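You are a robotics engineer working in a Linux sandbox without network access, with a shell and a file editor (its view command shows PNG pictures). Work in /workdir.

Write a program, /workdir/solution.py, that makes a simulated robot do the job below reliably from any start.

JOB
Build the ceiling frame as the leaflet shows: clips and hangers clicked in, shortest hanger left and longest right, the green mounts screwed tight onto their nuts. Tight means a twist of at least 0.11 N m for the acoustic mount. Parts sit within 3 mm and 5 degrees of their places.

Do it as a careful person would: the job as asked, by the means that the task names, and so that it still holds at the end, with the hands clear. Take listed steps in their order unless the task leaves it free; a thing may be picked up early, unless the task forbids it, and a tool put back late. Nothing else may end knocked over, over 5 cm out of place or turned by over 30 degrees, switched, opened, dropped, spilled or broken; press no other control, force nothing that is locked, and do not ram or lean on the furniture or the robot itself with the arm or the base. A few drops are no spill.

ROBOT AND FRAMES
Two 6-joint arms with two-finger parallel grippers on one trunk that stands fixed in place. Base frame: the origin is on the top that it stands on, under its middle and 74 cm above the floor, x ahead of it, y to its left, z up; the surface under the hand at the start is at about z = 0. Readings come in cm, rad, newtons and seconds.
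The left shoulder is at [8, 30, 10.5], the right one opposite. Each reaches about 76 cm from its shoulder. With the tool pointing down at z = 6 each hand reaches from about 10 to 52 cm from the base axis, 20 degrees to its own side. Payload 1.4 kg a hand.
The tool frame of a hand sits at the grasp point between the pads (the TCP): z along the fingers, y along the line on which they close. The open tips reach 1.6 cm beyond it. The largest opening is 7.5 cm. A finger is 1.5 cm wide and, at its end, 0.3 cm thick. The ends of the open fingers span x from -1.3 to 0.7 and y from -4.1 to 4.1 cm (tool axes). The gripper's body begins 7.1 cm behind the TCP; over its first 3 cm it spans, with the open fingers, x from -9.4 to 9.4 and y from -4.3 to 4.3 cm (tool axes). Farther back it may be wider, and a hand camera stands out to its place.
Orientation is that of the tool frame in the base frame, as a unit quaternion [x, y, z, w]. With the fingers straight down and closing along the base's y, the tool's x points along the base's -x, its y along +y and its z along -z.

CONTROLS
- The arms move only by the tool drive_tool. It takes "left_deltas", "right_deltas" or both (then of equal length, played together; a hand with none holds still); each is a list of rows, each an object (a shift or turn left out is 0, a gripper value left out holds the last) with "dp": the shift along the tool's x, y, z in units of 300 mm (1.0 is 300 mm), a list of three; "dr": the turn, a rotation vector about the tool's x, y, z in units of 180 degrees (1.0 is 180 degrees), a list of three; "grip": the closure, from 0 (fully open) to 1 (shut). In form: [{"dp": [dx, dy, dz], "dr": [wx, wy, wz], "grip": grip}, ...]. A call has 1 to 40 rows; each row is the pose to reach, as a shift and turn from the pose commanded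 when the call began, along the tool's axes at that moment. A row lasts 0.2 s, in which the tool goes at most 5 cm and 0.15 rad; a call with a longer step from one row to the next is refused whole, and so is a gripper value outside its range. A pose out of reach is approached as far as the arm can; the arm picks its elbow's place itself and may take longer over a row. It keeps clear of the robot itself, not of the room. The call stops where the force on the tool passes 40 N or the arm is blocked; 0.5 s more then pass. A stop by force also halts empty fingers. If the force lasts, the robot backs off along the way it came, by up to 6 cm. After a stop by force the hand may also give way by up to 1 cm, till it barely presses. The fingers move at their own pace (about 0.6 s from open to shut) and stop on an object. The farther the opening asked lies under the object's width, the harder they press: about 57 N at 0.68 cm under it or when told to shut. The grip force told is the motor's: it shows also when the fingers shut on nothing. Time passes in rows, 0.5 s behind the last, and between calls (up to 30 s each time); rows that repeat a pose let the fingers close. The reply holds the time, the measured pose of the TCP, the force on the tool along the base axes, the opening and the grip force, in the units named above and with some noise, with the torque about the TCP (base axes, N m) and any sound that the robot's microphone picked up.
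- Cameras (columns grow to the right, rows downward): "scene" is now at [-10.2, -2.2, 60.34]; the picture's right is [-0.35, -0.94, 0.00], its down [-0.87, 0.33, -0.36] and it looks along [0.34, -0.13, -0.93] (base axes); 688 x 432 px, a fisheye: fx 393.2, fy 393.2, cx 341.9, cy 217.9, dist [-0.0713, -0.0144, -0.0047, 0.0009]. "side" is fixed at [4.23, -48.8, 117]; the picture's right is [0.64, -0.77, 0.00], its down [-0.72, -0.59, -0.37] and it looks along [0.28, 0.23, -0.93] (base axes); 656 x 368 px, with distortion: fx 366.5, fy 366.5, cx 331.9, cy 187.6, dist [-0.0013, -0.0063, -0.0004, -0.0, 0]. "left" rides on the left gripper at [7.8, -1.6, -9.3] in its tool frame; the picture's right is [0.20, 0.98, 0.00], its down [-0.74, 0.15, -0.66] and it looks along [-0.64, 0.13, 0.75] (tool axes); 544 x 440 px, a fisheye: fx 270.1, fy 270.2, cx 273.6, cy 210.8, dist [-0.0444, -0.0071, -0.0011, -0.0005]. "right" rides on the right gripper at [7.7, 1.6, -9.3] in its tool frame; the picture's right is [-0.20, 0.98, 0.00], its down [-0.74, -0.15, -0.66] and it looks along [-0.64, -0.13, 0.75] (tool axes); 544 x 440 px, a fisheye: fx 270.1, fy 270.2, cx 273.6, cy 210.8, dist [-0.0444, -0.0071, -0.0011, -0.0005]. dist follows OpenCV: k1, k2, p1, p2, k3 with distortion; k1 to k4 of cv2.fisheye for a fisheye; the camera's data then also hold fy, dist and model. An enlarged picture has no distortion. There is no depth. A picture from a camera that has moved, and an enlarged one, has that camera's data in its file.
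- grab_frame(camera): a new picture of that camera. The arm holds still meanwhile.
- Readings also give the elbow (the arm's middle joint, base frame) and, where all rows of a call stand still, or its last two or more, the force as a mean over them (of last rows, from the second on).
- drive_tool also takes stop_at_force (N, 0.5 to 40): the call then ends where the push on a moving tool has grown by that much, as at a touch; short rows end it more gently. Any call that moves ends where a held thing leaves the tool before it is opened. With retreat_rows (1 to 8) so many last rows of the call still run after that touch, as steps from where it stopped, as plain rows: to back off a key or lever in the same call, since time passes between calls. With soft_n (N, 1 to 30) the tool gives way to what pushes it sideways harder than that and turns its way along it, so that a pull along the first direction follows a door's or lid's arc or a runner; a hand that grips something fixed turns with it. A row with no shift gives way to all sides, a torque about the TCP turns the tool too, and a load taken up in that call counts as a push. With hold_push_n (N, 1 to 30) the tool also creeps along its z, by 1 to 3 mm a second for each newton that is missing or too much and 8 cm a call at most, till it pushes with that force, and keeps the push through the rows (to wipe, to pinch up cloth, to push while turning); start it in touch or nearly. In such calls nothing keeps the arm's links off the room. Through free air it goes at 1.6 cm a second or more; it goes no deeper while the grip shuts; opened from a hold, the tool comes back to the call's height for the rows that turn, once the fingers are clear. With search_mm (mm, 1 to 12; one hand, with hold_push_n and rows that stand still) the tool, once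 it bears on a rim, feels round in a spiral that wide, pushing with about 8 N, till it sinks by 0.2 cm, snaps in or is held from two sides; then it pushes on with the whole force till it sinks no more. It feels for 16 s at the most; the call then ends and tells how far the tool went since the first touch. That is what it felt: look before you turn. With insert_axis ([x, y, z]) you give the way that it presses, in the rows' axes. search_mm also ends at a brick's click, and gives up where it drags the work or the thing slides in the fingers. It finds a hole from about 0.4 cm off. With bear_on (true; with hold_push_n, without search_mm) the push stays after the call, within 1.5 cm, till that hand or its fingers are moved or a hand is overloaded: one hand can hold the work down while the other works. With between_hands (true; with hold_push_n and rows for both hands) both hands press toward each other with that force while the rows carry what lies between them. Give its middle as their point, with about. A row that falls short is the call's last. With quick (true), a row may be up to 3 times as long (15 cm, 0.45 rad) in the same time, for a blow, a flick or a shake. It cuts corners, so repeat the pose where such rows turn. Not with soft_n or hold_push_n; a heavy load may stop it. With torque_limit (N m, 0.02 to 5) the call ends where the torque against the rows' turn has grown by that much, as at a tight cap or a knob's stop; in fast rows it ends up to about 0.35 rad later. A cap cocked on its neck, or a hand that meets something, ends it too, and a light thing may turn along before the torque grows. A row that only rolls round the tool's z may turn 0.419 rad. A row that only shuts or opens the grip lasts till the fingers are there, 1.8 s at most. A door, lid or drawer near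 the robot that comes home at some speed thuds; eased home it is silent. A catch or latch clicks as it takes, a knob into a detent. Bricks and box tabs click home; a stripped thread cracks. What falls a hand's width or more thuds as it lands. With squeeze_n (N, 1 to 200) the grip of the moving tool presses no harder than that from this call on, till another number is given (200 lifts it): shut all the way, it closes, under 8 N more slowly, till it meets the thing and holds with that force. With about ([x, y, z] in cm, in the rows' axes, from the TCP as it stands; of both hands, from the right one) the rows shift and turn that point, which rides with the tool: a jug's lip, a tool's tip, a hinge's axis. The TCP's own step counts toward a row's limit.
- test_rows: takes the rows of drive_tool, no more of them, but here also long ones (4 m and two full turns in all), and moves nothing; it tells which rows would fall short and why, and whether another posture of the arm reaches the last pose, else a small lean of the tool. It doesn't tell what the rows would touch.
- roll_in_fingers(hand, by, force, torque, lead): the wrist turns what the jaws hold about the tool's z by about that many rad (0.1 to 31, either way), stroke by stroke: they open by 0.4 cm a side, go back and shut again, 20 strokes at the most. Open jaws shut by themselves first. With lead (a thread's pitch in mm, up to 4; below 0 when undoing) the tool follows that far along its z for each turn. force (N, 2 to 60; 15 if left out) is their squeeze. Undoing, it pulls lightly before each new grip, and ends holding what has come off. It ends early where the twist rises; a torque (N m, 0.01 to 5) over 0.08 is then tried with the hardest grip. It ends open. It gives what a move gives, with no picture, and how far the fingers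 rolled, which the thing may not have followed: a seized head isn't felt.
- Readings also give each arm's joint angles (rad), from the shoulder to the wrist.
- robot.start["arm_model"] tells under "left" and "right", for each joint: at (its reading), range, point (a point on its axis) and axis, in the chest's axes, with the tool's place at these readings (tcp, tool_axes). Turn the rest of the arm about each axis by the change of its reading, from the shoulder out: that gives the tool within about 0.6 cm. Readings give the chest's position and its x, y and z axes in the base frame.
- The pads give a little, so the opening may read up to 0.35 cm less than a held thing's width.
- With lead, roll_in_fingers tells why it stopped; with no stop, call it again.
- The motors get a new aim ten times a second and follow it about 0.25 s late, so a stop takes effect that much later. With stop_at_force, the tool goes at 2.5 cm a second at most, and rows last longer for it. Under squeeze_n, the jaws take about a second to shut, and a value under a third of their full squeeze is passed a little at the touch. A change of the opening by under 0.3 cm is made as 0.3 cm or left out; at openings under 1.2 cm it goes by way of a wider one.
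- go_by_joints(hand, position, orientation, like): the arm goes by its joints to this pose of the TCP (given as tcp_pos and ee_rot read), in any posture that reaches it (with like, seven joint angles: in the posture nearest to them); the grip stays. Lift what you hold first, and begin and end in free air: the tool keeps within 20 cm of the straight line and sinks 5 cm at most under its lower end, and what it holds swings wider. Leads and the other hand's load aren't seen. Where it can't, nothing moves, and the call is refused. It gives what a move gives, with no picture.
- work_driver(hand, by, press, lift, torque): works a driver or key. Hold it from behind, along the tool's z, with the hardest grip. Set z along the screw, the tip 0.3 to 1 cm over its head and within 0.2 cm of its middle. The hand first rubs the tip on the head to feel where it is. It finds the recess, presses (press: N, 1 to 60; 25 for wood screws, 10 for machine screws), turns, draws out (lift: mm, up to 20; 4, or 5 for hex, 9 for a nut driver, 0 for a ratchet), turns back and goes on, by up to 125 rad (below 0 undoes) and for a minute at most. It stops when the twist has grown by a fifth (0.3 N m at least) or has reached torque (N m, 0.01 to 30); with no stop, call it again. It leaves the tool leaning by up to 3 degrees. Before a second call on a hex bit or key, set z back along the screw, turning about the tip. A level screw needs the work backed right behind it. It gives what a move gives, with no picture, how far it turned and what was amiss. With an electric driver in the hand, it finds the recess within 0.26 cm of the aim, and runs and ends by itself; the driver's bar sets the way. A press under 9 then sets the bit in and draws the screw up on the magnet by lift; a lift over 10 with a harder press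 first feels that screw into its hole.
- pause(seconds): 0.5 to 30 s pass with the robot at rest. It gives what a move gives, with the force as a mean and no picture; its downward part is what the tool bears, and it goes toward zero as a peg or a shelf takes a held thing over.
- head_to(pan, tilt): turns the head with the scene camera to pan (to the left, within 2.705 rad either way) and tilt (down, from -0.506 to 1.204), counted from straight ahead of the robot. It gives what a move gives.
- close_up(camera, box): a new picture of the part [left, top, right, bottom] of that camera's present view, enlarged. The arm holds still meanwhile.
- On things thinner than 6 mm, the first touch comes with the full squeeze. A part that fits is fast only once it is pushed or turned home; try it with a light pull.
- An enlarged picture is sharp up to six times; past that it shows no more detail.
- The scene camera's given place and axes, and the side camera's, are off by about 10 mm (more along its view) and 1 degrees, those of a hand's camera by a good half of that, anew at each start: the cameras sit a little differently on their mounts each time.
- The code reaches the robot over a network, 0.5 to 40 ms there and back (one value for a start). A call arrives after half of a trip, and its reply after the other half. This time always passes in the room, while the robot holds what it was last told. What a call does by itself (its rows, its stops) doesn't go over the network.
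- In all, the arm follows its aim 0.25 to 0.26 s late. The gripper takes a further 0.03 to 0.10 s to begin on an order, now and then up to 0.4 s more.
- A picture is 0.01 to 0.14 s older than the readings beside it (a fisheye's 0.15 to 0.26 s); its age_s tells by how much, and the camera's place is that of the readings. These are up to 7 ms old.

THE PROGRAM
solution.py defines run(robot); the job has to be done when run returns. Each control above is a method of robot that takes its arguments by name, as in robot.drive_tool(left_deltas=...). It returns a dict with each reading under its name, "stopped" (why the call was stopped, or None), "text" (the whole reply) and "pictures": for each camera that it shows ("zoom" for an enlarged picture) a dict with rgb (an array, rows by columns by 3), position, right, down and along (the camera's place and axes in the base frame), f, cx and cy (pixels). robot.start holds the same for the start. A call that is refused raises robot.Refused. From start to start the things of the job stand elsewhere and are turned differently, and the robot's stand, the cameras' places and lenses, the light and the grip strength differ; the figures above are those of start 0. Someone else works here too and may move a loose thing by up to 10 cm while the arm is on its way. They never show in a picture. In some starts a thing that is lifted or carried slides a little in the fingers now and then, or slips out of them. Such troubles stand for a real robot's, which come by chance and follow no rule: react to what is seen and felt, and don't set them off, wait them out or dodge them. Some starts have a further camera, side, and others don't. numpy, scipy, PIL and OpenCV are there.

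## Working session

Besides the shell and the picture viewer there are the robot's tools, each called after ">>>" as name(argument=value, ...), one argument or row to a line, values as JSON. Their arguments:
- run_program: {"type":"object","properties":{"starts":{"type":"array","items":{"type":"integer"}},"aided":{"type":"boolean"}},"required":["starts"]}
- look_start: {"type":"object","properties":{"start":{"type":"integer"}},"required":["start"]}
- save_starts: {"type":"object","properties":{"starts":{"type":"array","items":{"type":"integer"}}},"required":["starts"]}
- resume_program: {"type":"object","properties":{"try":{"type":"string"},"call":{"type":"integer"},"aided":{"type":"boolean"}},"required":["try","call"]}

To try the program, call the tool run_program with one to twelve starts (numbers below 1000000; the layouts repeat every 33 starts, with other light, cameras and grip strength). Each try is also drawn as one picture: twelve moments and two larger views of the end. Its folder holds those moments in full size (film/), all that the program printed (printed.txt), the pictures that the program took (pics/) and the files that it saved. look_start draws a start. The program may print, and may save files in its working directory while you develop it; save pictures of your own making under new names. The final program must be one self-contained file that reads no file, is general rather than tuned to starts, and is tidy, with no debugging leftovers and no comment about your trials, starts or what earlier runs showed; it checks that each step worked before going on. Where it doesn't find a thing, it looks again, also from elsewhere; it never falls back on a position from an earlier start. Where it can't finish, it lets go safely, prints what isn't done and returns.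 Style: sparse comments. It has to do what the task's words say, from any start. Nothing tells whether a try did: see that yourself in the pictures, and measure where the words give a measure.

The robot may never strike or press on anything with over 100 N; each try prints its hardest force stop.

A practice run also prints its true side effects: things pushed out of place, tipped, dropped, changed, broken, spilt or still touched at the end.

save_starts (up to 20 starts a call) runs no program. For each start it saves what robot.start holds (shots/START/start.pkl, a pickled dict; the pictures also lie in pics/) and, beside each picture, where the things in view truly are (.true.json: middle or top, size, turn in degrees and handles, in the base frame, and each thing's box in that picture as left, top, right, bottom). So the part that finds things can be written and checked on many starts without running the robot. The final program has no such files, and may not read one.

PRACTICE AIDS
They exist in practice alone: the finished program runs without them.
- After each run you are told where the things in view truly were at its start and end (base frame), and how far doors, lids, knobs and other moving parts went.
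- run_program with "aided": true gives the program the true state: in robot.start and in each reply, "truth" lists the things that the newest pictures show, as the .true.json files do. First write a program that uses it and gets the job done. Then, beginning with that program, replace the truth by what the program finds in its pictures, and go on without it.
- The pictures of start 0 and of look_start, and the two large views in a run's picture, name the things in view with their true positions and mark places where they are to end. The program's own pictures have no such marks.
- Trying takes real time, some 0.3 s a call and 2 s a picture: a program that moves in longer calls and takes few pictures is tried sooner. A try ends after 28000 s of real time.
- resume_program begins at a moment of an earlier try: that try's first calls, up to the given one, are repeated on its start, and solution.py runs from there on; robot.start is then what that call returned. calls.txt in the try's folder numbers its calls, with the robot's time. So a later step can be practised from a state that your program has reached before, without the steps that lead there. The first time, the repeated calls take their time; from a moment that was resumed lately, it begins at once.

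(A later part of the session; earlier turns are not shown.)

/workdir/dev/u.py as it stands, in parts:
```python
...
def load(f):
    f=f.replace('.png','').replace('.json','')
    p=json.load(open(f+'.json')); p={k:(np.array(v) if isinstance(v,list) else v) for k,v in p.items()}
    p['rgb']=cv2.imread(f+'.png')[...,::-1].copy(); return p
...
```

```bash
cd /workdir && cat src/60_planning.py src/70_job.py dev/debug.py dev/env.py dev/fits.py exp/t1.py
```

```text
# ---------------------------------------------------------------- planning

HOVER = 4.0


def open_for(width):
    return np.minimum(width + 2.2, 7.5)


def clearance(arm, q, obstacles, opening, held=None):
    """The least distance between the arm, with what it holds, and anything else."""
    middles, radii = arm.balls(q, opening, held)
    shoulder, elbow = (T[..., None, :3, 3] for T in arm.frames(q)[1:3])
    offset, upper = middles[..., 6:, :] - shoulder, elbow - shoulder
    along = np.clip((offset * upper).sum(-1, keepdims=True) / 26.4 ** 2, 0, 1)
    own = (np.linalg.norm(offset - along * upper, axis=-1) - radii[6:] - 3.5).min(-1)
    return np.minimum(own, (np.minimum(middles[..., 2], obstacles.distance(middles)) - radii).min(-1))


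def route(arm, goal, obstacles, opening, random):
    """Joint angles to pass through on a clear way to goal."""
    start = arm.q()
    ends = np.array([start, goal])
    room = clearance(arm, ends, obstacles, opening, arm.held)
    ends_at = arm.frames(ends)[-1][:, :3, 3]

    def clear(path):
        q = between(path, 0.03)
        away = np.linalg.norm(arm.frames(q)[-1][:, None, :3, 3] - ends_at, axis=-1)
        wanted = np.minimum((room + away / 5 - 0.2).min(1), 2.0)
        return all((clearance(arm, q[k::4], obstacles, opening, arm.held) >= wanted[k::4]).all()
                   for k in range(min(4, len(q))))

    for wildness in (0.0, 0.04, 0.08, 0.15, 0.3, 0.5, 0.8):
        paths = []
        for _ in range(60 if wildness else 1):
            vias = start + np.outer((random.uniform(0, 0.35), random.uniform(0.65, 1)), goal - start)
            vias += wildness * (random.normal(size=6) * 0.5 + random.normal(size=(2, 6)) * 0.5
                                + [0, -1.0, 0, -0.6, 0, 0]) * [0.5, 1, 1, 1, 0.5, 1]
            paths.append([start, *np.clip(vias, LOW + 0.03, HIGH - 0.03), goal])
        for path in sorted(paths, key=lambda path: np.abs(np.diff(path, axis=0)).sum()):
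            if clear(path):
                return path
    raise Trouble('no clear way for the arm')


def effort(arm, tools, rise=HOVER):
    """How awkward each tool pose is for the arm; infinite where it or the pose above is out of reach."""
    v = arm.calibration.values
    cost = 3 * (1 + tools[..., 2, 2])
    for z in (0, rise):
        q = joints(arm.base @ twist(v[:6]), shift(z=z) @ tools) - v[6:12]
        spare = np.minimum(room_in_joints(q), q[..., 2] - 0.25) - (0.03 if arm.ready else 0.07)
        cost = cost + np.where(spare > 0, 0.02 / (np.abs(spare) + 0.02), np.inf)
    return cost


class Hop:
    """One carry of a part: by which arm, in which grasp, and to which place or free spot."""

    def __init__(self, cost, part, arm, grasp, target, place=None):
        self.cost, self.part, self.arm, self.grasp, self.target, self.place = cost, part, arm, grasp, target, place


def free_spots(table, part, obstacles, random):
    """Rests and poses on the table in which the part has room."""
    spots = []
    for rest in part.kind.rests[:2 if part.kind in HANGERS else 1]:
        poses = turn('z', random.integers(24, size=4000) * 15 * DEG)
        poses[:, :2, 3] = random.uniform((8, -60), (54, 60), (4000, 2))
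        feet = apply(poses @ rest, part.kind.balls[:, :3]) * [1, 1, 0]
        free = table.on_top(feet, 10).all(1) & (obstacles.distance(feet).min(1) > 4.0)
        spots += [(rest, pose @ rest) for pose in poses[free][:300 if part.kind is MOUNT else 1000]]
    return spots


def plan(table, arms, part, places, random, shunned=()):
    """The first hop of the best way to bring a part to one of the places, regrasping on the table if need be."""
    kind = part.kind
    obstacles = table.obstacles(but=[part])
    spots = [(part.rest, part.pose)] + free_spots(table, part, obstacles, random)
    poses = np.array([pose for _, pose in spots])
    goals = [(place, table.jig @ place @ alike) for place in places for alike in kind.alike[:2]]
    goal_poses = np.array([pose for _, pose in goals])
    tools = np.concatenate([poses, goal_poses])[:, None] @ kind.grasps
    cost = np.array([effort(arm, tools) for arm in arms])
    for a, arm in enumerate(arms):
        lowest = apply(tools, hand_balls(5, arm.side)[[0, 2, -11, -1], :3])[..., 2] - [0.16, 0.16, 1.2, 2.3]
        cost[a][lowest.min(-1) < 0.1] = np.inf
    cost[:, len(spots):, ~kind.final] = np.inf
    cost[:, len(spots):] *= 2
    for arm, grasp in shunned:
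        cost[arms.index(arm), 0, grasp] += 3
    checked = set()

    def passes(a, p, g):
        if (a, p, g) not in checked:
            checked.add((a, p, g))
            q = arms[a].solve(np.array([tools[p, g], shift(z=HOVER) @ tools[p, g]]))
            opening = open_for(kind.widths[g]) if p < len(spots) else kind.widths[g] + 0.9
            if clearance(arms[a], q, obstacles, opening).min() < 0.1:
                cost[a, p, g] = np.inf
        return np.isfinite(cost[a, p, g])

    for _ in range(600):
        ahead = [np.r_[np.full(len(spots), np.inf), np.zeros(len(goals))]]
        for _ in range(4):
            holding = (cost + ahead[-1][:, None]).min(1)
            ahead.append(np.minimum(ahead[0], 2.5 + (cost + holding[:, None]).min((0, 2))))
        total, p, hops = ahead[-1][0], 0, []
        if not np.isfinite(total):
            return None
        for rest in ahead[-2::-1]:
            if p < len(spots):
                then = cost + rest[:, None]
                a, g = np.unravel_index((cost[:, p] + then.min(1)).argmin(), holding.shape)
                hops.append((a, g, p, then[a, :, g].argmin()))
                p = hops[-1][3]
        if all([passes(a, p, g) and passes(a, to, g) for a, g, p, to in hops]):
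            a, g, _, to = hops[0]
            if to < len(spots):
                return Hop(total, part, arms[a], g, spots[to])
            return Hop(total, part, arms[a], g, (None, goals[to - len(spots)][1]), goals[to - len(spots)][0])
    return None
# ---------------------------------------------------------------- finding things and getting about

class Worker:
    def __init__(self, robot):
        self.link = Link(robot)
        self.head = Head(self.link)
        self.arms = [Arm(self.link, name) for name in ('left', 'right')]
        self.table = Table()
        self.random = np.random.default_rng(0)

    def other(self, arm):
        return self.arms[self.arms[0] is arm]

    def travel(self, arm, goal, opening=None):
        obstacles = self.table.obstacles(arm=self.other(arm))
        widest = max(arm.read('grip_width'), opening or 0)
        for _ in range(3):
            reply = arm.follow(route(arm, goal, obstacles, widest, self.random), opening=opening)
            if reply['stopped']:
                raise Trouble(f'the {arm.name} arm was stopped: {reply["stopped"]}')
            if gap(arm.read_tool(), chain(arm.base, goal)[-1])[0] < 2.0:
                return
        raise Trouble(f'the {arm.name} arm falls short')

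    def tucked(self, arm):
        """Folded up over the table, in line with the head's sight where parts may lie beyond."""
        outward = self.table.jig is not None and arm.side * self.table.jig[1, 3] > -12
        return np.array([(1.0 if outward else 0.3) * arm.side, -0.3, 1.8, 1.3, 0, 0])

    def park(self, arm):
        if np.abs(arm.q() - self.tucked(arm)).max() > 0.1:
            self.travel(arm, self.tucked(arm))

    def arm_bodies(self):
        return [(arm.silhouette(), np.eye(4)) for arm in self.arms]

    def find_jig(self):
        table = self.table
        for arm in self.arms:
            arm.follow([arm.q(), self.tucked(arm)])
        for y in (0, 25, -25, 45, -45):
            look = self.head.look_at(36, y, 200)
            for spot in Scan(look.view, look.camera, (10, 65, y - 55, y + 55)).best(JIG, np.arange(-30, 31, 2) * DEG, 2):
                fit = look.find(JIG, spot, spread((1.5, 1.5, 0.02), (0.05, 0.05, 2)), self.arm_bodies(), 3)
                if fit.score > 0.45 and fit.count > 400:
                    table.jig = flat(*fit.world[:2, 3], heading(fit.world))
                    look.learn(fit, table.jig, FIXED)
                    look = self.head.look_at(table.jig[0, 3] + 25, table.jig[1, 3], 200)
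                    self.learn_from_jig(look, self.arm_bodies())
                    behind = table.jig @ shift(17.2) @ turn('y', 32 * DEG)
                    table.leaflet = look.find(LEAFLET, behind, spread((0.5, 2, 0.5), 1.5), self.arm_bodies(), 4).world
                    return
        raise Trouble('the jig is not to be seen')

    def learn_from_jig(self, look, bodies=(), searches=1):
        fit = look.find(self.table.frame, self.table.jig, FIXED, bodies, searches)
        good = fit.score > 0.36 and fit.count > 150 and fit.surprise < 8
        if good:
            look.learn(fit, self.table.jig, FIXED)
        return fit if good else None

    def calibrate(self, arm):
        """Finds the hand camera's place from the fingers, and the arm's errors from views of the jig."""
        if arm.ready:
            return
        n = 600
        near = np.clip(apply(inv(self.table.jig), [arm.base[:3, 3]])[0], (0, -7, 2), (0, 7, 2))
        aims = apply(self.table.jig, near + self.random.uniform(-4, 4, (n, 3)) * [1, 1, 0])
        bearing = np.arctan2(*(aims - arm.base[:3, 3])[:, 1::-1].T)
        tools = (turn('z', bearing + self.random.uniform(-80, 80, n) * DEG)
                 @ turn('y', self.random.uniform(-30, 10, n) * DEG) @ DOWN)
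        cameras = tools @ arm.mount
        tools[:, :3, 3] = aims - cameras[:, :3, 2] * self.random.uniform(24, 40, (n, 1)) - cameras[:, :3, 3]
        q = arm.solve(tools)
        q = q[(room_in_joints(q) > 0.12) & (q[:, 2] > 0.4) & (tools[:, 2, 3] > 10)]
        q = q[clearance(arm, q, self.table.obstacles(arm=self.other(arm)), 6) > 5]
        apart = np.abs(q - np.median(q, 0)).sum(1)
        apart, views, eyes = apart.max() - apart + 9, 0, []
        for _ in range(10):
            goal = q[apart.argmax()]
            apart = np.minimum(apart, np.abs(q - goal).sum(1))
            self.travel(arm, goal, 6.0)
            if eyes is not None:
                eyes = None if arm.find_fingers(eyes) else eyes
            look = arm.look(apply(self.table.jig, JIG.starts))
            views += self.learn_from_jig(look, searches=4 if views < 3 else 2) is not None
            if views >= 5 and eyes is None:
                arm.ready = True
                return
        raise Trouble(f'the {arm.name} hand camera does not find its bearings')

    def missing(self):
        """The kinds of which fewer parts are known than the frame needs."""
        needed = [kind for step in STEPS for kind, _ in step]
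        known = [part.kind for part in self.table.loose + self.table.fitted]
        return [kind for kind in dict.fromkeys(needed)
                if sum(k in kind.family for k in known) < sum(k in kind.family for k in needed)]

    def search(self, look, closer, every_way):
        """Adds the missing parts that a picture shows and a closer one confirms."""
        table, arms = self.table, self.arm_bodies() if closer == self.head.zoom else []
        for part in spot_parts(look, table, self.missing(), arms + [(table.frame, table.jig)], every_way):
            if part.kind in self.missing() and not any(overlap(part, known) for known in table.loose):
                ends = part.corners()
                near = closer(apply(inv(look.camera), part.middle() + (ends - part.middle()) * 1.5))
                part.kind, fit, part.rest = identify(near, part, part.doubt(0.3, 2.5), arms + table.bodies(), 1)
                part.lay(fit.world)
                if fit.score > 0.38 and fit.count > 60 and not any(overlap(part, known) for known in table.loose):
                    table.loose.append(part)
        return not self.missing()

    def survey(self, near=None):
        """Looks over the table, from the place near outward, till no part is missing."""
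        x, y = self.table.jig[:2, 3]
        tiles = [(x - 8, y)] + [(u, y + v) for v in (22, 48, -22, -48) for u in (18, 50)]
        if near is not None:
            tiles = [near[:2]] + sorted(tiles, key=lambda tile: np.linalg.norm(tile - near[:2]))

        def look_over(tiles, every_way):
            for tile in tiles:
                look = self.head.look_at(*tile)
                if len(self.head.calibration.poses) < 6:
                    self.learn_from_jig(look, self.arm_bodies())
                if self.search(look, self.head.zoom, every_way):
                    return True

        for every_way in (near is not None, True):
            for arm in self.arms:
                self.park(arm)
            if look_over(tiles, every_way):
                return
            for arm in sorted(self.arms, key=lambda arm: -arm.side * (y if near is None else near[1])):
                self.travel(arm, np.array([-1.2 * arm.side, 0.6, 0.9, 1.4, 0, 0]))
                found = look_over([(14, 44 * arm.side), (32, 64 * arm.side)], every_way)
                self.park(arm)
                if found:
                    return
# ---- development hooks (never part of the final program)
import pickle, sys, time, traceback
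np.set_printoptions(precision=2, suppress=True, linewidth=200)
LOG = open('log.txt', 'w'); FITS = []; STATE = {'n': 0, 'clock': 0, 'truth': None}
def log(*a):
    print('%4d %6.1f' % (STATE['n'], STATE['clock']), *a, file=LOG); LOG.flush()
def deg(x): return np.r_[x[:3], x[3:] / DEG]
def name_of(shape):
    for k in [LONG, SHORT, CLIP, MOUNT] + HANGERS:
        if k.shape is shape: return k.name
    return 'leaflet' if shape is LEAFLET else 'frame' if len(shape.solids) > 30 else 'other%d' % len(shape.solids)
_call = Link.__call__
def call(self, name, **k):
    STATE['n'] += 1
    r = _call(self, name, **k); STATE['clock'] = r.get('clock', STATE['clock'])
    if 'truth' in r: STATE['truth'] = r['truth']
    if name not in ('close_up', 'head_to'):
        h = k.get('hand') or ('left' if 'left_deltas' in k else 'right'); opts = {a: b for a, b in k.items() if 'deltas' not in a}
        extra = [l for l in r['text'].split('\n') if l.strip() and not l.startswith(('clock', 'left_', 'right_', 'chest', 'head', 'truth'))]
        log(' .', name[:5], h[0], len(k.get(h + '_deltas', ())), opts or '', np.array(r[h + '_tcp_pos']), 'F', np.array(r[h + '_wrist_force']), 'M', np.array(r[h + '_wrist_torque']), 'w', r[h + '_grip_width'], r[h + '_finger_force'], r['stopped'] or '', ' | '.join(extra)[:400])
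    return r
Link.__call__ = call
_picture = Link.picture
def picture(self, camera, *a, **k):
    v = _picture(self, camera, *a, **k); v.n = STATE['n']; v.cam = camera; return v
Link.picture = picture
_locate = View.locate
def locate(self, shape, prior, cov, cover=(), searches=2):
    f = _locate(self, shape, prior, cov, cover, searches); who = sys._getframe(2).f_code.co_name
    if who != 'spot_parts':
        log(' fit', self.cam, 'pic', self.n, name_of(shape), 's %.2f n %d sur %.1f' % (f.score, f.count, f.surprise), deg(untwist(inv(prior) @ f.pose)))
        FITS.append((self.n, name_of(shape), f.score, self.outline(shape, f.pose, cover, 3)[1].astype('f2'), prior, cov, f.pose, f.information))
    return f
View.locate = locate
def traced(cls, *names):
    for n in names:
        def wrap(fn, n=n):
            def g(self, *a, **k):
                log('>', n, *[getattr(x, 'name', None) or getattr(getattr(x, 'kind', None), 'name', '') for x in a])
                try: return fn(self, *a, **k)
                except Trouble as e: log('! trouble in', n, e); raise
            return g
        if hasattr(cls, n): setattr(cls, n, wrap(getattr(cls, n)))
traced(Worker, 'find_jig', 'survey', 'calibrate', 'park')
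def dump(w=None):
    pickle.dump(FITS, open('fits.pkl', 'wb'))
import sys,json,glob,pickle,time; sys.path.insert(0,'/workdir/dev')
for _f in sorted(glob.glob('/workdir/src/*.py')): exec(compile(open(_f).read(),_f,'exec'))
from u import load,pin,save
from mont import mont
np.set_printoptions(precision=2,suppress=True,linewidth=170)
def draw(view,shape,T,cover=(),im=None,sc=1,col=(0,255,0),step=3):
    if im is None: im=cv2.resize(view.rgb,None,fx=sc,fy=sc,interpolation=cv2.INTER_CUBIC)
    _,uv,_=view.outline(shape,T,cover,step)
    for u in (uv+.5)*sc-.5: im[int(round(u[1])),int(round(u[0]))]=col
    return im
def show(ims,cols=3,sc=1,out='/workdir/out/m.png'): mont([np.ascontiguousarray(i[...,::-1]) for i in ims],cols,out,sc)
def deg(x): return np.r_[x[:3],x[3:]/DEG]
exec(open('/workdir/dev/env.py').read())
d=sys.argv[1]; F=pickle.load(open(d+'/fits.pkl','rb')); sc=float(sys.argv[2]); ims=[]
for a in sys.argv[3:]:
    n=int(a.split(':')[0]); im=cv2.imread(d+'/pics/%03d_zoom.png'%n)[...,::-1].copy(); im=np.clip((im/255.)**.75*255,0,255).astype('u1'); best={}
    for f in F:
        if f[0]==n and (':' not in a or a.split(':')[1] in f[1]) and f[2]>=best.get(f[1],(0,0,-1))[2]: best[f[1]]=f
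    im=cv2.resize(im,None,fx=sc,fy=sc,interpolation=cv2.INTER_AREA if sc<1 else cv2.INTER_CUBIC)
    for i,f in enumerate(best.values()):
        col=[(0,255,0),(255,0,255),(0,255,255),(255,0,0)][i%4]; u=((f[3].astype(float)+.5)*sc).astype(int); im[u[:,1].clip(0,len(im)-1),u[:,0].clip(0,len(im)-1)]=col
        cv2.putText(im,'%s %.2f'%(f[1],f[2]),(3,30+14*i),0,.45,col,1)
    cv2.putText(im,str(n),(3,14),0,.45,(255,255,0),1); ims.append(im)
show(ims,min(len(ims),max(1,1650//ims[0].shape[1])))
def run(robot):
    w=Worker(robot); t=time.process_time()
    try:
        w.find_jig(); log('jig',w.table.jig[:2,3],'leaflet',deg(untwist(inv(w.table.jig)@w.table.leaflet)))
        w.survey()
        for p in w.table.loose: log('PART',p.kind.name,p.middle(),round(heading(p.pose@inv(p.rest))/DEG))
        print(len(w.table.loose),'parts; missing',[k.name for k in w.missing()],time.process_time()-t)
        for a in w.arms:
            w.calibrate(a); v=a.calibration.values; log('CAL',v[:3],v[3:18]/DEG,deg(v[18:])); w.park(a)
        pickle.dump(dict(jig=w.table.jig,leaflet=w.table.leaflet,parts=[(p.kind.name,p.pose) for p in w.table.loose],cal=[{k:v for k,v in a.calibration.__dict__.items() if k!='model'} for a in w.arms],mount=[a.mount for a in w.arms]),open('world.pkl','wb'))
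    except Exception: traceback.print_exc(file=sys.stdout)
    dump()
```

```bash
cd /workdir && ls runs runs/011_start31 runs/011_start31/film; grep -n "CAL\|PART\|jig \|> " runs/011_start31/log.txt | cut -c1-260; grep -n "CAL" runs/011_start0/log.txt | cut -c1-260; grep "fit left\|fit right" runs/011_start31/log.txt | cut -c1-150
```

```text
runs:
003_start1
004_start1
005_start1
006_start1
007_start0
007_start1
007_start7
008_start7
009_start0
009_start11
009_start2
009_start20
009_start31
009_start5
010_start0
010_start11
010_start14
010_start20
010_start31
010_start5
011_start0
011_start31

runs/011_start31:
calls.txt
film
film.png
fits.pkl
log.txt
pics
printed.txt
solution.py
world.pkl

runs/011_start31/film:
00_0s.png
01_12s.png
02_31s.png
03_41s.png
04_51s.png
05_70s.png
06_80s.png
07_97s.png
08_114s.png
09_132s.png
10_161s.png
11_172s.png
1:   0    0.0 > find_jig
7:   6    6.3 jig [35.71 23.34] leaflet [16.4   1.3   0.13 -1.52 33.53 -1.44]
8:   6    6.3 > survey
9:   6    6.3 > park left
11:   7    8.7 > park right
129:  70   57.6 > park left
132:  76   71.3 > park right
134:  77   75.5 > park left
135:  77   75.5 > park right
176: 113  112.5 > park left
179: 119  127.2 > park right
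181: 120  131.5 PART long channel [23.48  0.31  0.9 ] 4
182: 120  131.5 PART mount [46.49 46.61  1.51] 11
183: 120  131.5 PART mount [49.56 54.66  1.51] 23
184: 120  131.5 PART mount [50.64 64.58  1.51] 11
185: 120  131.5 PART long hanger [14.13 74.25  1.07] -122
186: 120  131.5 PART short channel [ 0.5  87.21  0.9 ] -180
187: 120  131.5 PART clip [ 14.42 -15.02   1.54] 105
188: 120  131.5 PART clip [ 41.06 -20.93   1.54] 66
189: 120  131.5 PART long channel [38.   -8.75  0.9 ] 0
190: 120  131.5 PART clip [ 58.61 -18.38   1.54] 132
191: 120  131.5 PART clip [ 54.48 -27.23   1.54] 16
192: 120  131.5 PART clip [ 29.5  -27.92   1.54] 27
193: 120  131.5 PART clip [ 19.39 -23.49   1.54] 75
194: 120  131.5 PART medium hanger [42.47 70.33  1.3 ] -70
195: 120  131.5 PART short channel [27.29 70.48  0.9 ] 89
196: 120  131.5 PART short channel [29.05 46.14  0.9 ] 180
197: 120  131.5 > calibrate left
210: 132  152.5 CAL [-0.01  0.49  0.11] [ 0.03 -1.04 -0.06 -0.12  0.52  0.21  0.06 -0.76 -2.35  0.    0.04  0.    0.55  1.26 -0.  ] [ 0.5   0.03  0.82 -0.43 -0.21 -0.3 ]
211: 132  152.5 > park left
213: 133  155.5 > calibrate right
226: 145  167.7 CAL [ 0.75  0.51 -0.31] [ 0.   -1.16  0.22  0.48 -0.16  0.02  1.87  1.28 -0.87  0.    0.06 -0.01  0.49  0.89  0.01] [-0.14 -0.43 -0.7  -0.4   0.6  -0.38]
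227: 145  167.7 > park right
111:  66   67.3 CAL [0.88 0.91 0.01] [ 0.42 -0.67  0.27  0.55  0.37 -0.44  0.62  0.08 -0.47 -0.    0.02 -0.03  0.13  1.21  0.  ] [ 0.21 -0.01 -0.38 -0.5  -0.44 -0.01]
127:  79   91.1 CAL [1.49 0.76 0.22] [-0.03 -0.84  0.1   0.21  0.13  0.55 -0.5  -0.04  0.59 -0.    0.06  0.    0.42  1.23  0.01] [ 0.3  -0.2  -0.17  0.31  1.01 -0.09]
 122  133.7  fit left pic 122 other4 s 0.43 n 359 sur 1.7 [ 0.52 -0.56 -0.52 -0.24  0.34  0.26]
 123  133.7  fit left pic 123 frame s 0.53 n 658 sur 0.9 [-0.38 -1.74  0.48 -0.7   0.3  -2.37]
 125  137.6  fit left pic 125 other4 s 0.41 n 358 sur 2.3 [ 0.52 -0.58 -0.56 -0.35  0.69 -0.13]
 126  137.6  fit left pic 126 frame s 0.54 n 571 sur 1.9 [-0.09 -0.1   0.05  0.42 -0.26  0.33]
 128  142.5  fit left pic 128 frame s 0.55 n 549 sur 1.7 [ 0.1  -0.14  0.   -0.11  0.21 -0.19]
 130  147.0  fit left pic 130 frame s 0.50 n 462 sur 1.6 [-0.06  0.15 -0.05  0.13  0.06 -0.06]
 132  152.5  fit left pic 132 frame s 0.58 n 515 sur 1.5 [ 0.03 -0.02 -0.05 -0.07 -0.17  0.18]
 135  158.8  fit right pic 135 other4 s 0.41 n 358 sur 2.0 [-0.71 -0.14  0.31  0.11  0.3   0.66]
 136  158.8  fit right pic 136 frame s 0.61 n 681 sur 1.0 [ 0.6   1.02  0.57  1.81  0.92 -1.66]
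 138  161.2  fit right pic 138 other4 s 0.47 n 357 sur 2.2 [-0.71 -0.14  0.3   0.16  0.47  0.7 ]
 139  161.2  fit right pic 139 frame s 0.55 n 649 sur 1.5 [ 0.24 -0.22 -0.14 -0.19  0.01 -0.24]
 141  163.3  fit right pic 141 frame s 0.58 n 589 sur 1.4 [ 0.02 -0.14 -0.09 -0.17  0.04 -0.01]
 143  165.7  fit right pic 143 frame s 0.58 n 586 sur 2.2 [-0.14  0.03  0.03  0.11  0.06 -0.09]
 145  167.7  fit right pic 145 frame s 0.51 n 553 sur 2.4 [ 0.15 -0.09 -0.07 -0.05  0.28 -0.32]
```

View /workdir/start0/pics/000_side.png

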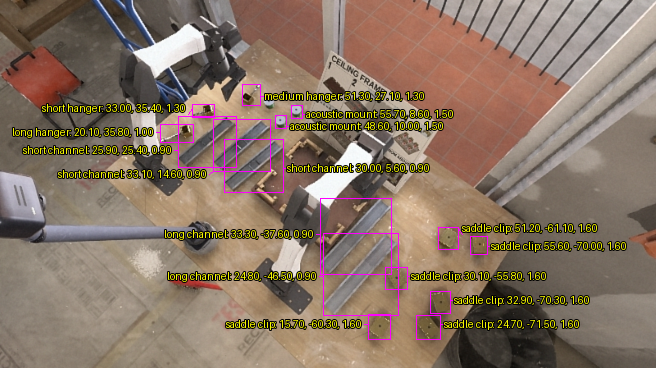

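```bash
cd /workdir && python3 - <<'E'
import json,glob
for f in glob.glob('shots/31/pics/*.true.json'):
    d=json.load(open(f)); 
    print(f, type(d), len(d))
    for t in (d if isinstance(d,list) else d.get('things',[])):
        if 'hanger' in t.get('name','') or 'short' in t.get('name',''): print(t)
E
ls shots/31/pics; sed -n 100,180p runs/011_start31/log.txt | grep -i "hanger" | cut -c1-140 | head -60
```

```text
shots/31/pics/000_side.true.json <class 'dict'> 2
{'name': 'short channel', 'centre': [29.3, 45.8, 0.9], 'size': [23.0, 4.7, 1.8], 'yaw': 0.0, 'tilt': 0, 'foot_top_z': [0.0, 1.8], 'box': [360, 127, 396, 197]}
{'name': 'short channel', 'centre': [26.6, 53.4, 0.9], 'size': [23.0, 4.7, 1.8], 'yaw': -179.0, 'tilt': 0, 'foot_top_z': [0.0, 1.8], 'box': [378, 112, 416, 182]}
{'name': 'short channel', 'centre': [27.6, 70.2, 0.9], 'size': [23.0, 4.7, 1.8], 'yaw': 89.0, 'tilt': 0, 'foot_top_z': [0.0, 1.8], 'box': [409, 116, 481, 151]}
{'name': 'short hanger', 'centre': [35.3, 76.5, 1.3], 'size': [2.6, 3.4, 7.5], 'yaw': 59.0, 'tilt': 90, 'foot_top_z': [0.0, 2.6], 'box': [458, 141, 482, 154]}
{'name': 'medium hanger', 'centre': [42.7, 69.7, 1.3], 'size': [2.6, 3.4, 9.5], 'yaw': -70.0, 'tilt': 90, 'foot_top_z': [0.0, 2.6], 'box': [449, 163, 475, 186]}
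{'name': 'long hanger', 'centre': [14.3, 73.9, 1.0], 'size': [2.6, 3.4, 11.5], 'yaw': -122.0, 'tilt': 96, 'foot_top_z': [-0.9, 2.9], 'box': [425, 89, 461, 102]}
shots/31/pics/000_scene.true.json <class 'dict'> 2
{'name': 'short channel', 'centre': [29.3, 45.8, 0.9], 'size': [23.0, 4.7, 1.8], 'yaw': 0.0, 'tilt': 0, 'foot_top_z': [0.0, 1.8], 'box': [217, 79, 304, 155]}
{'name': 'short channel', 'centre': [26.6, 53.4, 0.9], 'size': [23.0, 4.7, 1.8], 'yaw': -179.0, 'tilt': 0, 'foot_top_z': [0.0, 1.8], 'box': [185, 85, 237, 155]}
{'name': 'short channel', 'centre': [27.6, 70.2, 0.9], 'size': [23.0, 4.7, 1.8], 'yaw': 89.0, 'tilt': 0, 'foot_top_z': [0.0, 1.8], 'box': [142, 58, 224, 117]}
{'name': 'short hanger', 'centre': [35.3, 76.5, 1.3], 'size': [2.6, 3.4, 7.5], 'yaw': 59.0, 'tilt': 90, 'foot_top_z': [0.0, 2.6], 'box': [177, 50, 198, 73]}
{'name': 'medium hanger', 'centre': [42.7, 69.7, 1.3], 'size': [2.6, 3.4, 9.5], 'yaw': -70.0, 'tilt': 90, 'foot_top_z': [0.0, 2.6], 'box': [202, 38, 231, 57]}
{'name': 'long hanger', 'centre': [14.3, 73.9, 1.0], 'size': [2.6, 3.4, 11.5], 'yaw': -122.0, 'tilt': 96, 'foot_top_z': [-0.9, 2.9], 'box': [121, 96, 144, 139]}
shots/31/pics/000_right.true.json <class 'dict'> 2
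{'name': 'short channel', 'centre': [29.3, 45.8, 0.9], 'size': [23.0, 4.7, 1.8], 'yaw': 0.0, 'tilt': 0, 'foot_top_z': [0.0, 1.8]}
{'name': 'short channel', 'centre': [26.6, 53.4, 0.9], 'size': [23.0, 4.7, 1.8], 'yaw': -179.0, 'tilt': 0, 'foot_top_z': [0.0, 1.8]}
{'name': 'short channel', 'centre': [27.6, 70.2, 0.9], 'size': [23.0, 4.7, 1.8], 'yaw': 89.0, 'tilt': 0, 'foot_top_z': [0.0, 1.8]}
{'name': 'short hanger', 'centre': [35.3, 76.5, 1.3], 'size': [2.6, 3.4, 7.5], 'yaw': 59.0, 'tilt': 90, 'foot_top_z': [0.0, 2.6]}
{'name': 'medium hanger', 'centre': [42.7, 69.7, 1.3], 'size': [2.6, 3.4, 9.5], 'yaw': -70.0, 'tilt': 90, 'foot_top_z': [0.0, 2.6]}
{'name': 'long hanger', 'centre': [14.3, 73.9, 1.0], 'size': [2.6, 3.4, 11.5], 'yaw': -122.0, 'tilt': 96, 'foot_top_z': [-0.9, 2.9]}
shots/31/pics/000_left.true.json <class 'dict'> 2
{'name': 'short channel', 'centre': [29.3, 45.8, 0.9], 'size': [23.0, 4.7, 1.8], 'yaw': 0.0, 'tilt': 0, 'foot_top_z': [0.0, 1.8], 'box': [343, -67, 557, 194]}
{'name': 'short channel', 'centre': [26.6, 53.4, 0.9], 'size': [23.0, 4.7, 1.8], 'yaw': -179.0, 'tilt': 0, 'foot_top_z': [0.0, 1.8], 'box': [407, -26, 557, 190]}
{'name': 'short channel', 'centre': [27.6, 70.2, 0.9], 'size': [23.0, 4.7, 1.8], 'yaw': 89.0, 'tilt': 0, 'foot_top_z': [0.0, 1.8], 'box': [511, 80, 555, 168]}
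{'name': 'short hanger', 'centre': [35.3, 76.5, 1.3], 'size': [2.6, 3.4, 7.5], 'yaw': 59.0, 'tilt': 90, 'foot_top_z': [0.0, 2.6], 'box': [538, 172, 558, 210]}
{'name': 'medium hanger', 'centre': [42.7, 69.7, 1.3], 'size': [2.6, 3.4, 9.5], 'yaw': -70.0, 'tilt': 90, 'foot_top_z': [0.0, 2.6], 'box': [497, 207, 535, 237]}
{'name': 'long hanger', 'centre': [14.3, 73.9, 1.0], 'size': [2.6, 3.4, 11.5], 'yaw': -122.0, 'tilt': 96, 'foot_top_z': [-0.9, 2.9]}
000_left.json
000_left.png
000_left.true.json
000_right.json
000_right.png
000_right.true.json
000_scene.json
000_scene.png
000_scene.true.json
000_side.json
000_side.png
000_side.true.json
  57   43.1  fit scene pic 57 long hanger s 0.28 n 235 sur 3.5 [-0.13 -0.12  0.45 -5.7  -0.27  0.47]
  58   43.1  fit scene pic 58 short hanger s 0.25 n 265 sur 2.6 [ 0.12  0.01  0.   -0.86 -1.43 -1.28]
  58   43.1  fit scene pic 58 medium hanger s 0.26 n 281 sur 3.0 [ 0.14  0.02 -0.01 -0.98 -1.52 -1.46]
  58   43.1  fit scene pic 58 long hanger s 0.19 n 275 sur 1.2 [-0.06  0.03  0.03  0.74  0.67 -0.41]
  59   43.1  fit scene pic 59 short hanger s 0.22 n 249 sur 0.9 [-0.   -0.07 -0.02 -1.68  0.01  0.36]
  59   43.1  fit scene pic 59 medium hanger s 0.22 n 267 sur 2.2 [ 0.   -0.06 -0.03 -3.93  0.1  -0.83]
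  59   43.1  fit scene pic 59 long hanger s 0.18 n 214 sur 1.3 [ 0.    0.01  0.03  2.28 -0.06 -0.43]
  60   43.1  fit scene pic 60 short hanger s 0.28 n 222 sur 3.7 [ 0.   -0.27 -0.1  -7.45  1.14  0.88]
  60   43.1  fit scene pic 60 medium hanger s 0.33 n 234 sur 3.8 [ 0.01 -0.26 -0.09 -6.89  1.28  1.1 ]
  60   43.1  fit scene pic 60 long hanger s 0.33 n 236 sur 3.9 [ 0.16 -0.32 -0.37 -7.45 -1.28  0.91]
  61   43.1  fit scene pic 61 short hanger s 0.24 n 245 sur 2.4 [-0.18  0.34  0.61 -0.22  0.18  0.12]
  61   43.1  fit scene pic 61 medium hanger s 0.36 n 261 sur 4.4 [-0.01 -0.2  -0.11 -7.91  1.34  1.22]
  61   43.1  fit scene pic 61 long hanger s 0.30 n 236 sur 4.0 [ 0.06 -0.24 -0.24 -8.57  0.47  0.62]
  66   53.4  fit scene pic 66 short hanger s 0.49 n 223 sur 1.6 [ 0.19  0.25  0.04  0.72 -0.68 -0.22]
  66   53.4  fit scene pic 66 medium hanger s 0.52 n 239 sur 1.8 [ 0.22  0.3   0.02  1.1  -0.78 -0.12]
  66   53.4  fit scene pic 66 long hanger s 0.43 n 260 sur 4.0 [ 0.29 -0.03  0.18 -3.73 -2.66 -0.25]
  82   80.5  fit scene pic 82 short hanger s 0.15 n 227 sur 1.1 [ 0.03  0.05 -0.07 -0.17 -0.08 -0.49]
  82   80.5  fit scene pic 82 medium hanger s 0.16 n 244 sur 1.4 [-0.06 -0.16 -0.05 -1.39  0.92 -0.18]
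  82   80.5  fit scene pic 82 long hanger s 0.20 n 249 sur 1.3 [-0.01 -0.02 -0.13  1.43 -0.74  0.11]
  83   80.5  fit scene pic 83 short hanger s 0.15 n 227 sur 1.2 [ 0.03  0.03 -0.05 -0.94 -0.21 -0.53]
  83   80.5  fit scene pic 83 medium hanger s 0.16 n 245 sur 1.3 [ 0.02  0.02 -0.06 -1.11 -0.01 -0.6 ]
  83   80.5  fit scene pic 83 long hanger s 0.19 n 248 sur 0.8 [-0.01 -0.06 -0.06  0.81 -0.5  -0.08]
  84   80.5  fit scene pic 84 short hanger s 0.15 n 217 sur 1.3 [ 0.    0.15 -0.01  0.46 -0.03 -0.67]
  84   80.5  fit scene pic 84 medium hanger s 0.17 n 235 sur 1.4 [-0.01  0.15  0.01 -0.09 -0.12 -0.64]
  84   80.5  fit scene pic 84 long hanger s 0.17 n 245 sur 1.9 [ 0.    0.08 -0.43  2.99 -0.26  0.26]
  91   88.9  fit scene pic 91 short hanger s 0.28 n 225 sur 1.3 [-0.07  0.34 -0.05 -0.2   0.22 -0.44]
  91   88.9  fit scene pic 91 medium hanger s 0.24 n 240 sur 2.1 [-0.07  0.32 -0.03 -0.69 -0.97  0.57]
  91   88.9  fit scene pic 91 long hanger s 0.24 n 255 sur 1.7 [-0.16 -0.41  0.05  0.39  0.38 -1.41]
  96   94.1  fit scene pic 96 short hanger s 0.22 n 308 sur 1.4 [-0.01 -0.06  0.    0.4  -0.43 -2.69]
  96   94.1  fit scene pic 96 medium hanger s 0.22 n 331 sur 1.6 [ 0.02 -0.08  0.   -0.01 -1.04 -2.47]
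  96   94.1  fit scene pic 96 long hanger s 0.20 n 348 sur 1.6 [ 0.02 -0.07 -0.    0.15 -1.01 -2.51]
  99   97.4  fit scene pic 99 short hanger s 0.18 n 167 sur 1.2 [-0.05 -0.01  0.09  1.04  0.6   0.41]
  99   97.4  fit scene pic 99 medium hanger s 0.20 n 153 sur 2.3 [-0.16 -0.57 -0.04  2.01  0.04 -0.25]
  99   97.4  fit scene pic 99 long hanger s 0.15 n 169 sur 2.2 [-0.11 -0.79 -0.09 -1.72  0.23  0.19]
 102   99.9  fit scene pic 102 short hanger s 0.27 n 205 sur 3.7 [-0.23 -0.09  0.56 -5.62  0.77  0.26]
 102   99.9  fit scene pic 102 medium hanger s 0.36 n 235 sur 4.2 [-0.24 -0.07  0.52 -5.21  1.35  0.96]
 102   99.9  fit scene pic 102 long hanger s 0.29 n 233 sur 3.4 [-0.18 -0.13  0.45 -6.11  0.47 -0.2 ]
 103   99.9  fit scene pic 103 short hanger s 0.18 n 106 sur 2.5 [-0.07 -0.85 -0.17 -0.94  0.06 -0.07]
 103   99.9  fit scene pic 103 medium hanger s 0.18 n 128 sur 2.5 [-0.06 -0.85 -0.19 -1.12 -0.17 -0.21]
 103   99.9  fit scene pic 103 long hanger s 0.18 n 146 sur 3.1 [-0.07 -0.65 -0.12  3.   -0.47 -0.21]
 104   99.9  fit scene pic 104 short hanger s 0.17 n 112 sur 2.7 [-0.08 -0.96 -0.16 -3.16 -0.22  0.03]
 104   99.9  fit scene pic 104 medium hanger s 0.18 n 113 sur 2.9 [-0.01 -0.86 -0.45 -0.42  0.2  -0.07]
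 104   99.9  fit scene pic 104 long hanger s 0.17 n 139 sur 3.2 [ 0.02 -0.71 -0.46  2.62 -0.08  0.12]
 105   99.9  fit scene pic 105 short hanger s 0.24 n 248 sur 1.2 [ 0.02  0.02 -0.09 -2.13  0.28 -0.29]
 105   99.9  fit scene pic 105 medium hanger s 0.32 n 234 sur 3.6 [ 0.03 -0.24 -0.08 -6.59  1.14  1.03]
 105   99.9  fit scene pic 105 long hanger s 0.28 n 236 sur 3.3 [ 0.09 -0.28 -0.23 -6.87 -0.35  0.85]
 106   99.9  fit scene pic 106 short hanger s 0.28 n 218 sur 3.7 [-0.08 -0.08  0.38 -6.87 -0.1   0.92]
 106   99.9  fit scene pic 106 medium hanger s 0.30 n 230 sur 3.7 [-0.08 -0.09  0.37 -7.11  0.13  0.91]
 106   99.9  fit scene pic 106 long hanger s 0.32 n 236 sur 4.0 [ 0.04 -0.14  0.05 -7.75 -1.22  0.9 ]
 110  109.6  fit scene pic 110 short hanger s 0.35 n 209 sur 1.1 [-0.07 -0.15 -0.06 -0.22  0.04 -1.53]
 110  109.6  fit scene pic 110 medium hanger s 0.34 n 215 sur 1.1 [-0.06 -0.15 -0.07 -0.24  0.04 -1.58]
 110  109.6  fit scene pic 110 long hanger s 0.33 n 231 sur 2.5 [-0.05 -0.2  -0.07 -1.24  0.08 -2.46]
 113  112.5  fit scene pic 113 short hanger s 0.13 n 275 sur 0.4 [ 0.01 -0.03 -0.12 -0.13 -0.04  0.05]
 113  112.5  fit scene pic 113 medium hanger s 0.15 n 295 sur 0.4 [ 0.01 -0.03 -0.12 -0.19 -0.04  0.08]
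 113  112.5  fit scene pic 113 long hanger s 0.09 n 317 sur 1.6 [ 0.06 -0.06 -0.37 -0.84 -0.47  0.5 ]
```

View /workdir/runs/011_start31/film.png

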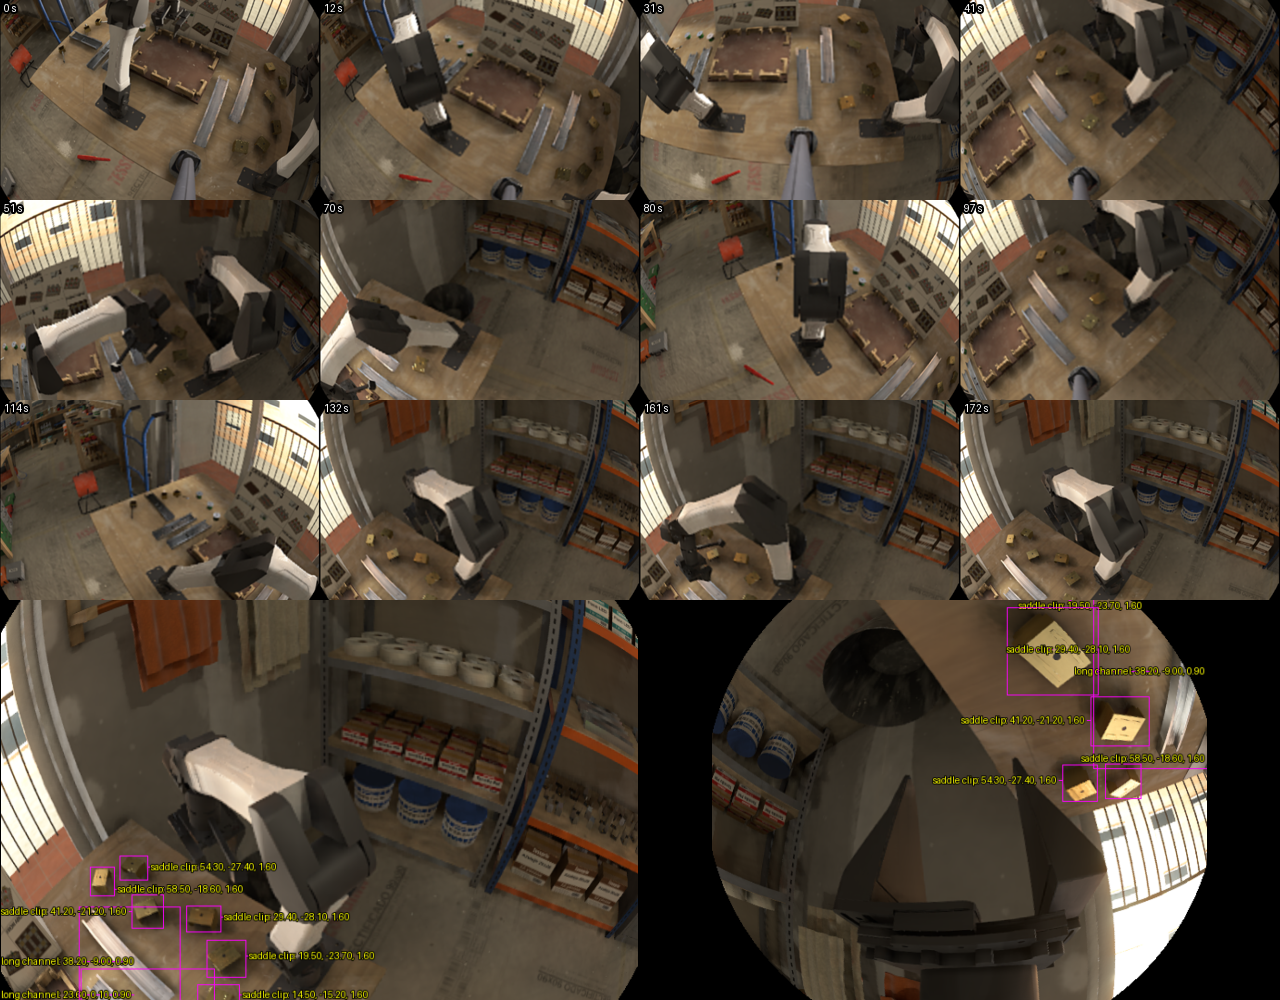

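```bash
cd /workdir && cat dev/t_survey.py dev/u.py; ls shots | wc -l; ls out | head -50; python3 - <<'E'
import json
d=json.load(open('/workdir/shots/0/pics/000_side.true.json')); print(d.keys()); 
for k in d:
    if k!='things': print(k,d[k])
for t in d['things']: print({k:v for k,v in t.items() if k!='box'})
E
```

```text
exec(open('dev/env.py').read())
def truth(s):
    return json.load(open(f'shots/{s%33}/pics/000_scene.true.json'))['things']
def sight(cal,view,reading,shape,pose,pcov,searches=1,cover=()):
    camera,ccov=cal.predict(reading); prior=inv(camera)@pose; ccov=moved(ccov,inv(prior)); cov=pcov+ccov
    fit=view.locate(shape,prior,cov,cover,searches)
    x=untwist(inv(prior)@fit.pose); fit.raw=camera@fit.pose; fit.world=fit.raw@twist(-ccov@np.linalg.solve(cov,x)); return fit
def learn(cal,reading,fit,pose,pcov):
    A=adjoint(inv(fit.pose)); cal.add(reading,pose@inv(fit.pose),A.T@np.linalg.solve(np.eye(6)+fit.information@pcov,fit.information)@A)
for d in sys.argv[1:]:
    s=int(d.split('start')[1]); t0=time.time()
    views=[View(load(f)) for f in sorted(glob.glob(d+'/pics/*zoom.png'))[6:]]
    cal=Calibration(lambda v,g: twist(v[6:])@g@twist(v[:6]),np.zeros(12),np.r_[1,1,1.5,np.ones(3)*DEG,.3,.3,.3,np.ones(3)*.2*DEG],spread(.05,.05))
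    best=None
    for v in views[3:9]:
        for P in Scan(v,v.given,(5,65,-55,55)).best(JIG,np.arange(-12,13,2)*DEG,1):
            f=sight(cal,v,v.given,JIG,P,spread((2,2,.01),(.01,.01,3)),2)
            if best is None or f.score*f.count>best[0].score*best[0].count: best=(f,v)
    f,v=best; B=flat(*f.world[:2,3],heading(f.world)); learn(cal,v.given,f,B,spread(.01,.01))
    for v in views:
        f=sight(cal,v,v.given,JIG,B,spread(.01,.01))
        if f.score>.35 and f.count>200: learn(cal,v.given,f,B,spread(.01,.01))
    print(s,'jig',B[:2,3],heading(B)/DEG,best[0].score,len(cal.poses),time.time()-t0)
    C=[]
    for iv,v in enumerate(views):
        cam=cal.predict(v.given)[0]; c=v.on_plane(cam,np.array([[0,0],[688,0],[0,688],[688,688]]),0)
        area=(max(c[:,0].min(),-8),min(c[:,0].max(),80),max(c[:,1].min(),-92),min(c[:,1].max(),92)); sc=Scan(v,cam,area)
        for k in KINDS:
            rest=k.rest(k.rests[0]); sh=Shape(k.shape.placed(rest))
            yaws=[0] if k.round else np.arange(0,2*np.pi if k in HANGERS else np.pi,0.4/sh.radius)
            for P in sc.best(sh,yaws,k.count+3):
                l=(inv(B)@P)[:2,3]
                if abs(l[1])<18 and l[0]>-14: continue
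                if not v.inside(v.pixels(apply(inv(cam)@P,sh.starts))).all(): continue
                f=sight(cal,v,v.given,sh,P,spread((.3,.3,.05),(.5,.5,.5/sh.radius/DEG)),0)
                C.append((f.score,k,f.world,iv,f.count,sh))
    C.sort(key=lambda c:-c[0]); acc=[]
    T=truth(s)
    for c in C:
        p=c[2][:2,3]
        same=[a for a in acc if (lambda l:(np.abs(l)<a[5].high[:2]+1).all())((inv(a[2])@c[2])[:2,3])]
        if same: same[0][6].append((c[1].name[:8],round(c[0],2))) if c[1]!=same[0][1] and c[1].name[:8] not in [x[0] for x in same[0][6]] else 0; continue
        acc.append(c+([],))
    for c in acc[:21]:
        t=min(T,key=lambda t:np.linalg.norm(t['centre'][:2]-c[2][:2,3])); e=c[2][:2,3]-t['centre'][:2]
        print('  %.2f %-14s'%(c[0],c[1].name),c[2][:2,3],'OK ' if np.linalg.norm(e)<4 and c[1].name in t['name'] else '-- ',e if np.linalg.norm(e)<4 else '',[(a,float(b)) for a,b in c[6][:2]])
    print(time.time()-t0)
import json,cv2,numpy as np,glob,pickle
from scipy.spatial.transform import Rotation as Rot
def load(f):
    f=f.replace('.png','').replace('.json','')
    p=json.load(open(f+'.json')); p={k:(np.array(v) if isinstance(v,list) else v) for k,v in p.items()}
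    p['rgb']=cv2.imread(f+'.png')[...,::-1].copy(); return p
def rect(p,z,x0,x1,y0,y1,s):
    X,Y=np.meshgrid(np.arange(x1,x0,-1/s),np.arange(y1,y0,-1/s),indexing='ij')
    P=np.stack([X,Y,np.full_like(X,z)],-1)-p['position']
    d=P@p['along']; u=p['cx']+p['f']*(P@p['right'])/d; v=p['cy']+p['f']*(P@p['down'])/d
    return cv2.remap(p['rgb'],u.astype('f4'),v.astype('f4'),cv2.INTER_CUBIC)
def save(f,im): cv2.imwrite(f,np.ascontiguousarray(im[...,::-1]))
def grid(im,step=50,off=(0,0),sc=1):
    im=im.copy()
    for x in range(0,int(im.shape[1]/sc)+off[0]+1,step):
        xx=int((x-off[0])*sc)
        if xx>=0: cv2.line(im,(xx,0),(xx,8),(255,255,0),1); cv2.putText(im,str(x),(xx+2,20),0,.4,(255,255,0),1)
    for y in range(0,int(im.shape[0]/sc)+off[1]+1,step):
        yy=int((y-off[1])*sc)
        if yy>=0: cv2.line(im,(0,yy),(8,yy),(255,255,0),1); cv2.putText(im,str(y),(10,yy+4),0,.4,(255,255,0),1)
    return im
def pin(p,f=None,size=None):
    h,w=p['rgb'].shape[:2]; K=np.array([[p['f'],0,p['cx']],[0,p['fy'],p['cy']],[0,0,1]]); f=f or p['f']; size=size or (w+200,h+200)
    K2=np.array([[f,0,size[0]/2],[0,f,size[1]/2],[0,0,1]])
    m1,m2=cv2.fisheye.initUndistortRectifyMap(K,np.array(p['dist']),np.eye(3),K2,size,cv2.CV_32FC1)
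    return {**p,'rgb':cv2.remap(p['rgb'],m1,m2,cv2.INTER_CUBIC,borderMode=cv2.BORDER_REPLICATE),'f':f,'cx':K2[0,2],'cy':K2[1,2]}
33
b.pkl
b2.pkl
boards.pkl
cal.pkl
m.png
m2.png
dict_keys(['time_s', 'things'])
time_s 0.0
{'name': 'long channel', 'centre': [33.3, -37.6, 0.9], 'size': [30.0, 4.7, 1.8], 'yaw': 177.0, 'tilt': 0, 'foot_top_z': [0.0, 1.8]}
{'name': 'long channel', 'centre': [24.8, -46.5, 0.9], 'size': [30.0, 4.7, 1.8], 'yaw': -3.0, 'tilt': 0, 'foot_top_z': [0.0, 1.8]}
{'name': 'short channel', 'centre': [30.0, 5.6, 0.9], 'size': [23.0, 4.7, 1.8], 'yaw': -5.0, 'tilt': 0, 'foot_top_z': [0.0, 1.8]}
{'name': 'short channel', 'centre': [33.1, 14.6, 0.9], 'size': [23.0, 4.7, 1.8], 'yaw': -3.0, 'tilt': 0, 'foot_top_z': [0.0, 1.8]}
{'name': 'short channel', 'centre': [25.9, 25.4, 0.9], 'size': [23.0, 4.7, 1.8], 'yaw': -2.0, 'tilt': 0, 'foot_top_z': [0.0, 1.8]}
{'name': 'saddle clip', 'centre': [15.7, -60.3, 1.6], 'size': [5.4, 4.2, 3.1], 'yaw': -174.0, 'tilt': 0, 'foot_top_z': [0.0, 3.1]}
{'name': 'saddle clip', 'centre': [24.7, -71.5, 1.6], 'size': [5.4, 4.2, 3.1], 'yaw': -103.0, 'tilt': 0, 'foot_top_z': [0.0, 3.1]}
{'name': 'saddle clip', 'centre': [30.1, -55.8, 1.6], 'size': [5.4, 4.2, 3.1], 'yaw': -113.0, 'tilt': 0, 'foot_top_z': [0.0, 3.1]}
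{'name': 'saddle clip', 'centre': [32.9, -70.3, 1.6], 'size': [5.4, 4.2, 3.1], 'yaw': 54.0, 'tilt': 0, 'foot_top_z': [0.0, 3.1]}
{'name': 'saddle clip', 'centre': [51.2, -61.1, 1.6], 'size': [5.4, 4.2, 3.1], 'yaw': 5.0, 'tilt': 0, 'foot_top_z': [0.0, 3.1]}
{'name': 'saddle clip', 'centre': [55.6, -70.0, 1.6], 'size': [5.4, 4.2, 3.1], 'yaw': -142.0, 'tilt': 0, 'foot_top_z': [0.0, 3.1]}
{'name': 'short hanger', 'centre': [33.0, 35.4, 1.3], 'size': [2.6, 3.4, 7.5], 'yaw': 150.0, 'tilt': 90, 'foot_top_z': [0.0, 2.6]}
{'name': 'medium hanger', 'centre': [51.3, 27.1, 1.3], 'size': [2.6, 3.4, 9.5], 'yaw': 9.0, 'tilt': 90, 'foot_top_z': [0.0, 2.6]}
{'name': 'long hanger', 'centre': [20.1, 35.8, 1.0], 'size': [2.6, 3.4, 11.5], 'yaw': 151.0, 'tilt': 96, 'foot_top_z': [-0.9, 2.9]}
{'name': 'acoustic mount', 'centre': [55.7, 8.6, 1.5], 'size': [3.8, 3.8, 2.9], 'yaw': -62.0, 'tilt': 0, 'foot_top_z': [0.0, 2.9]}
{'name': 'acoustic mount', 'centre': [48.6, 10.0, 1.5], 'size': [3.8, 3.8, 2.9], 'yaw': -17.0, 'tilt': 0, 'foot_top_z': [0.0, 2.9]}
```

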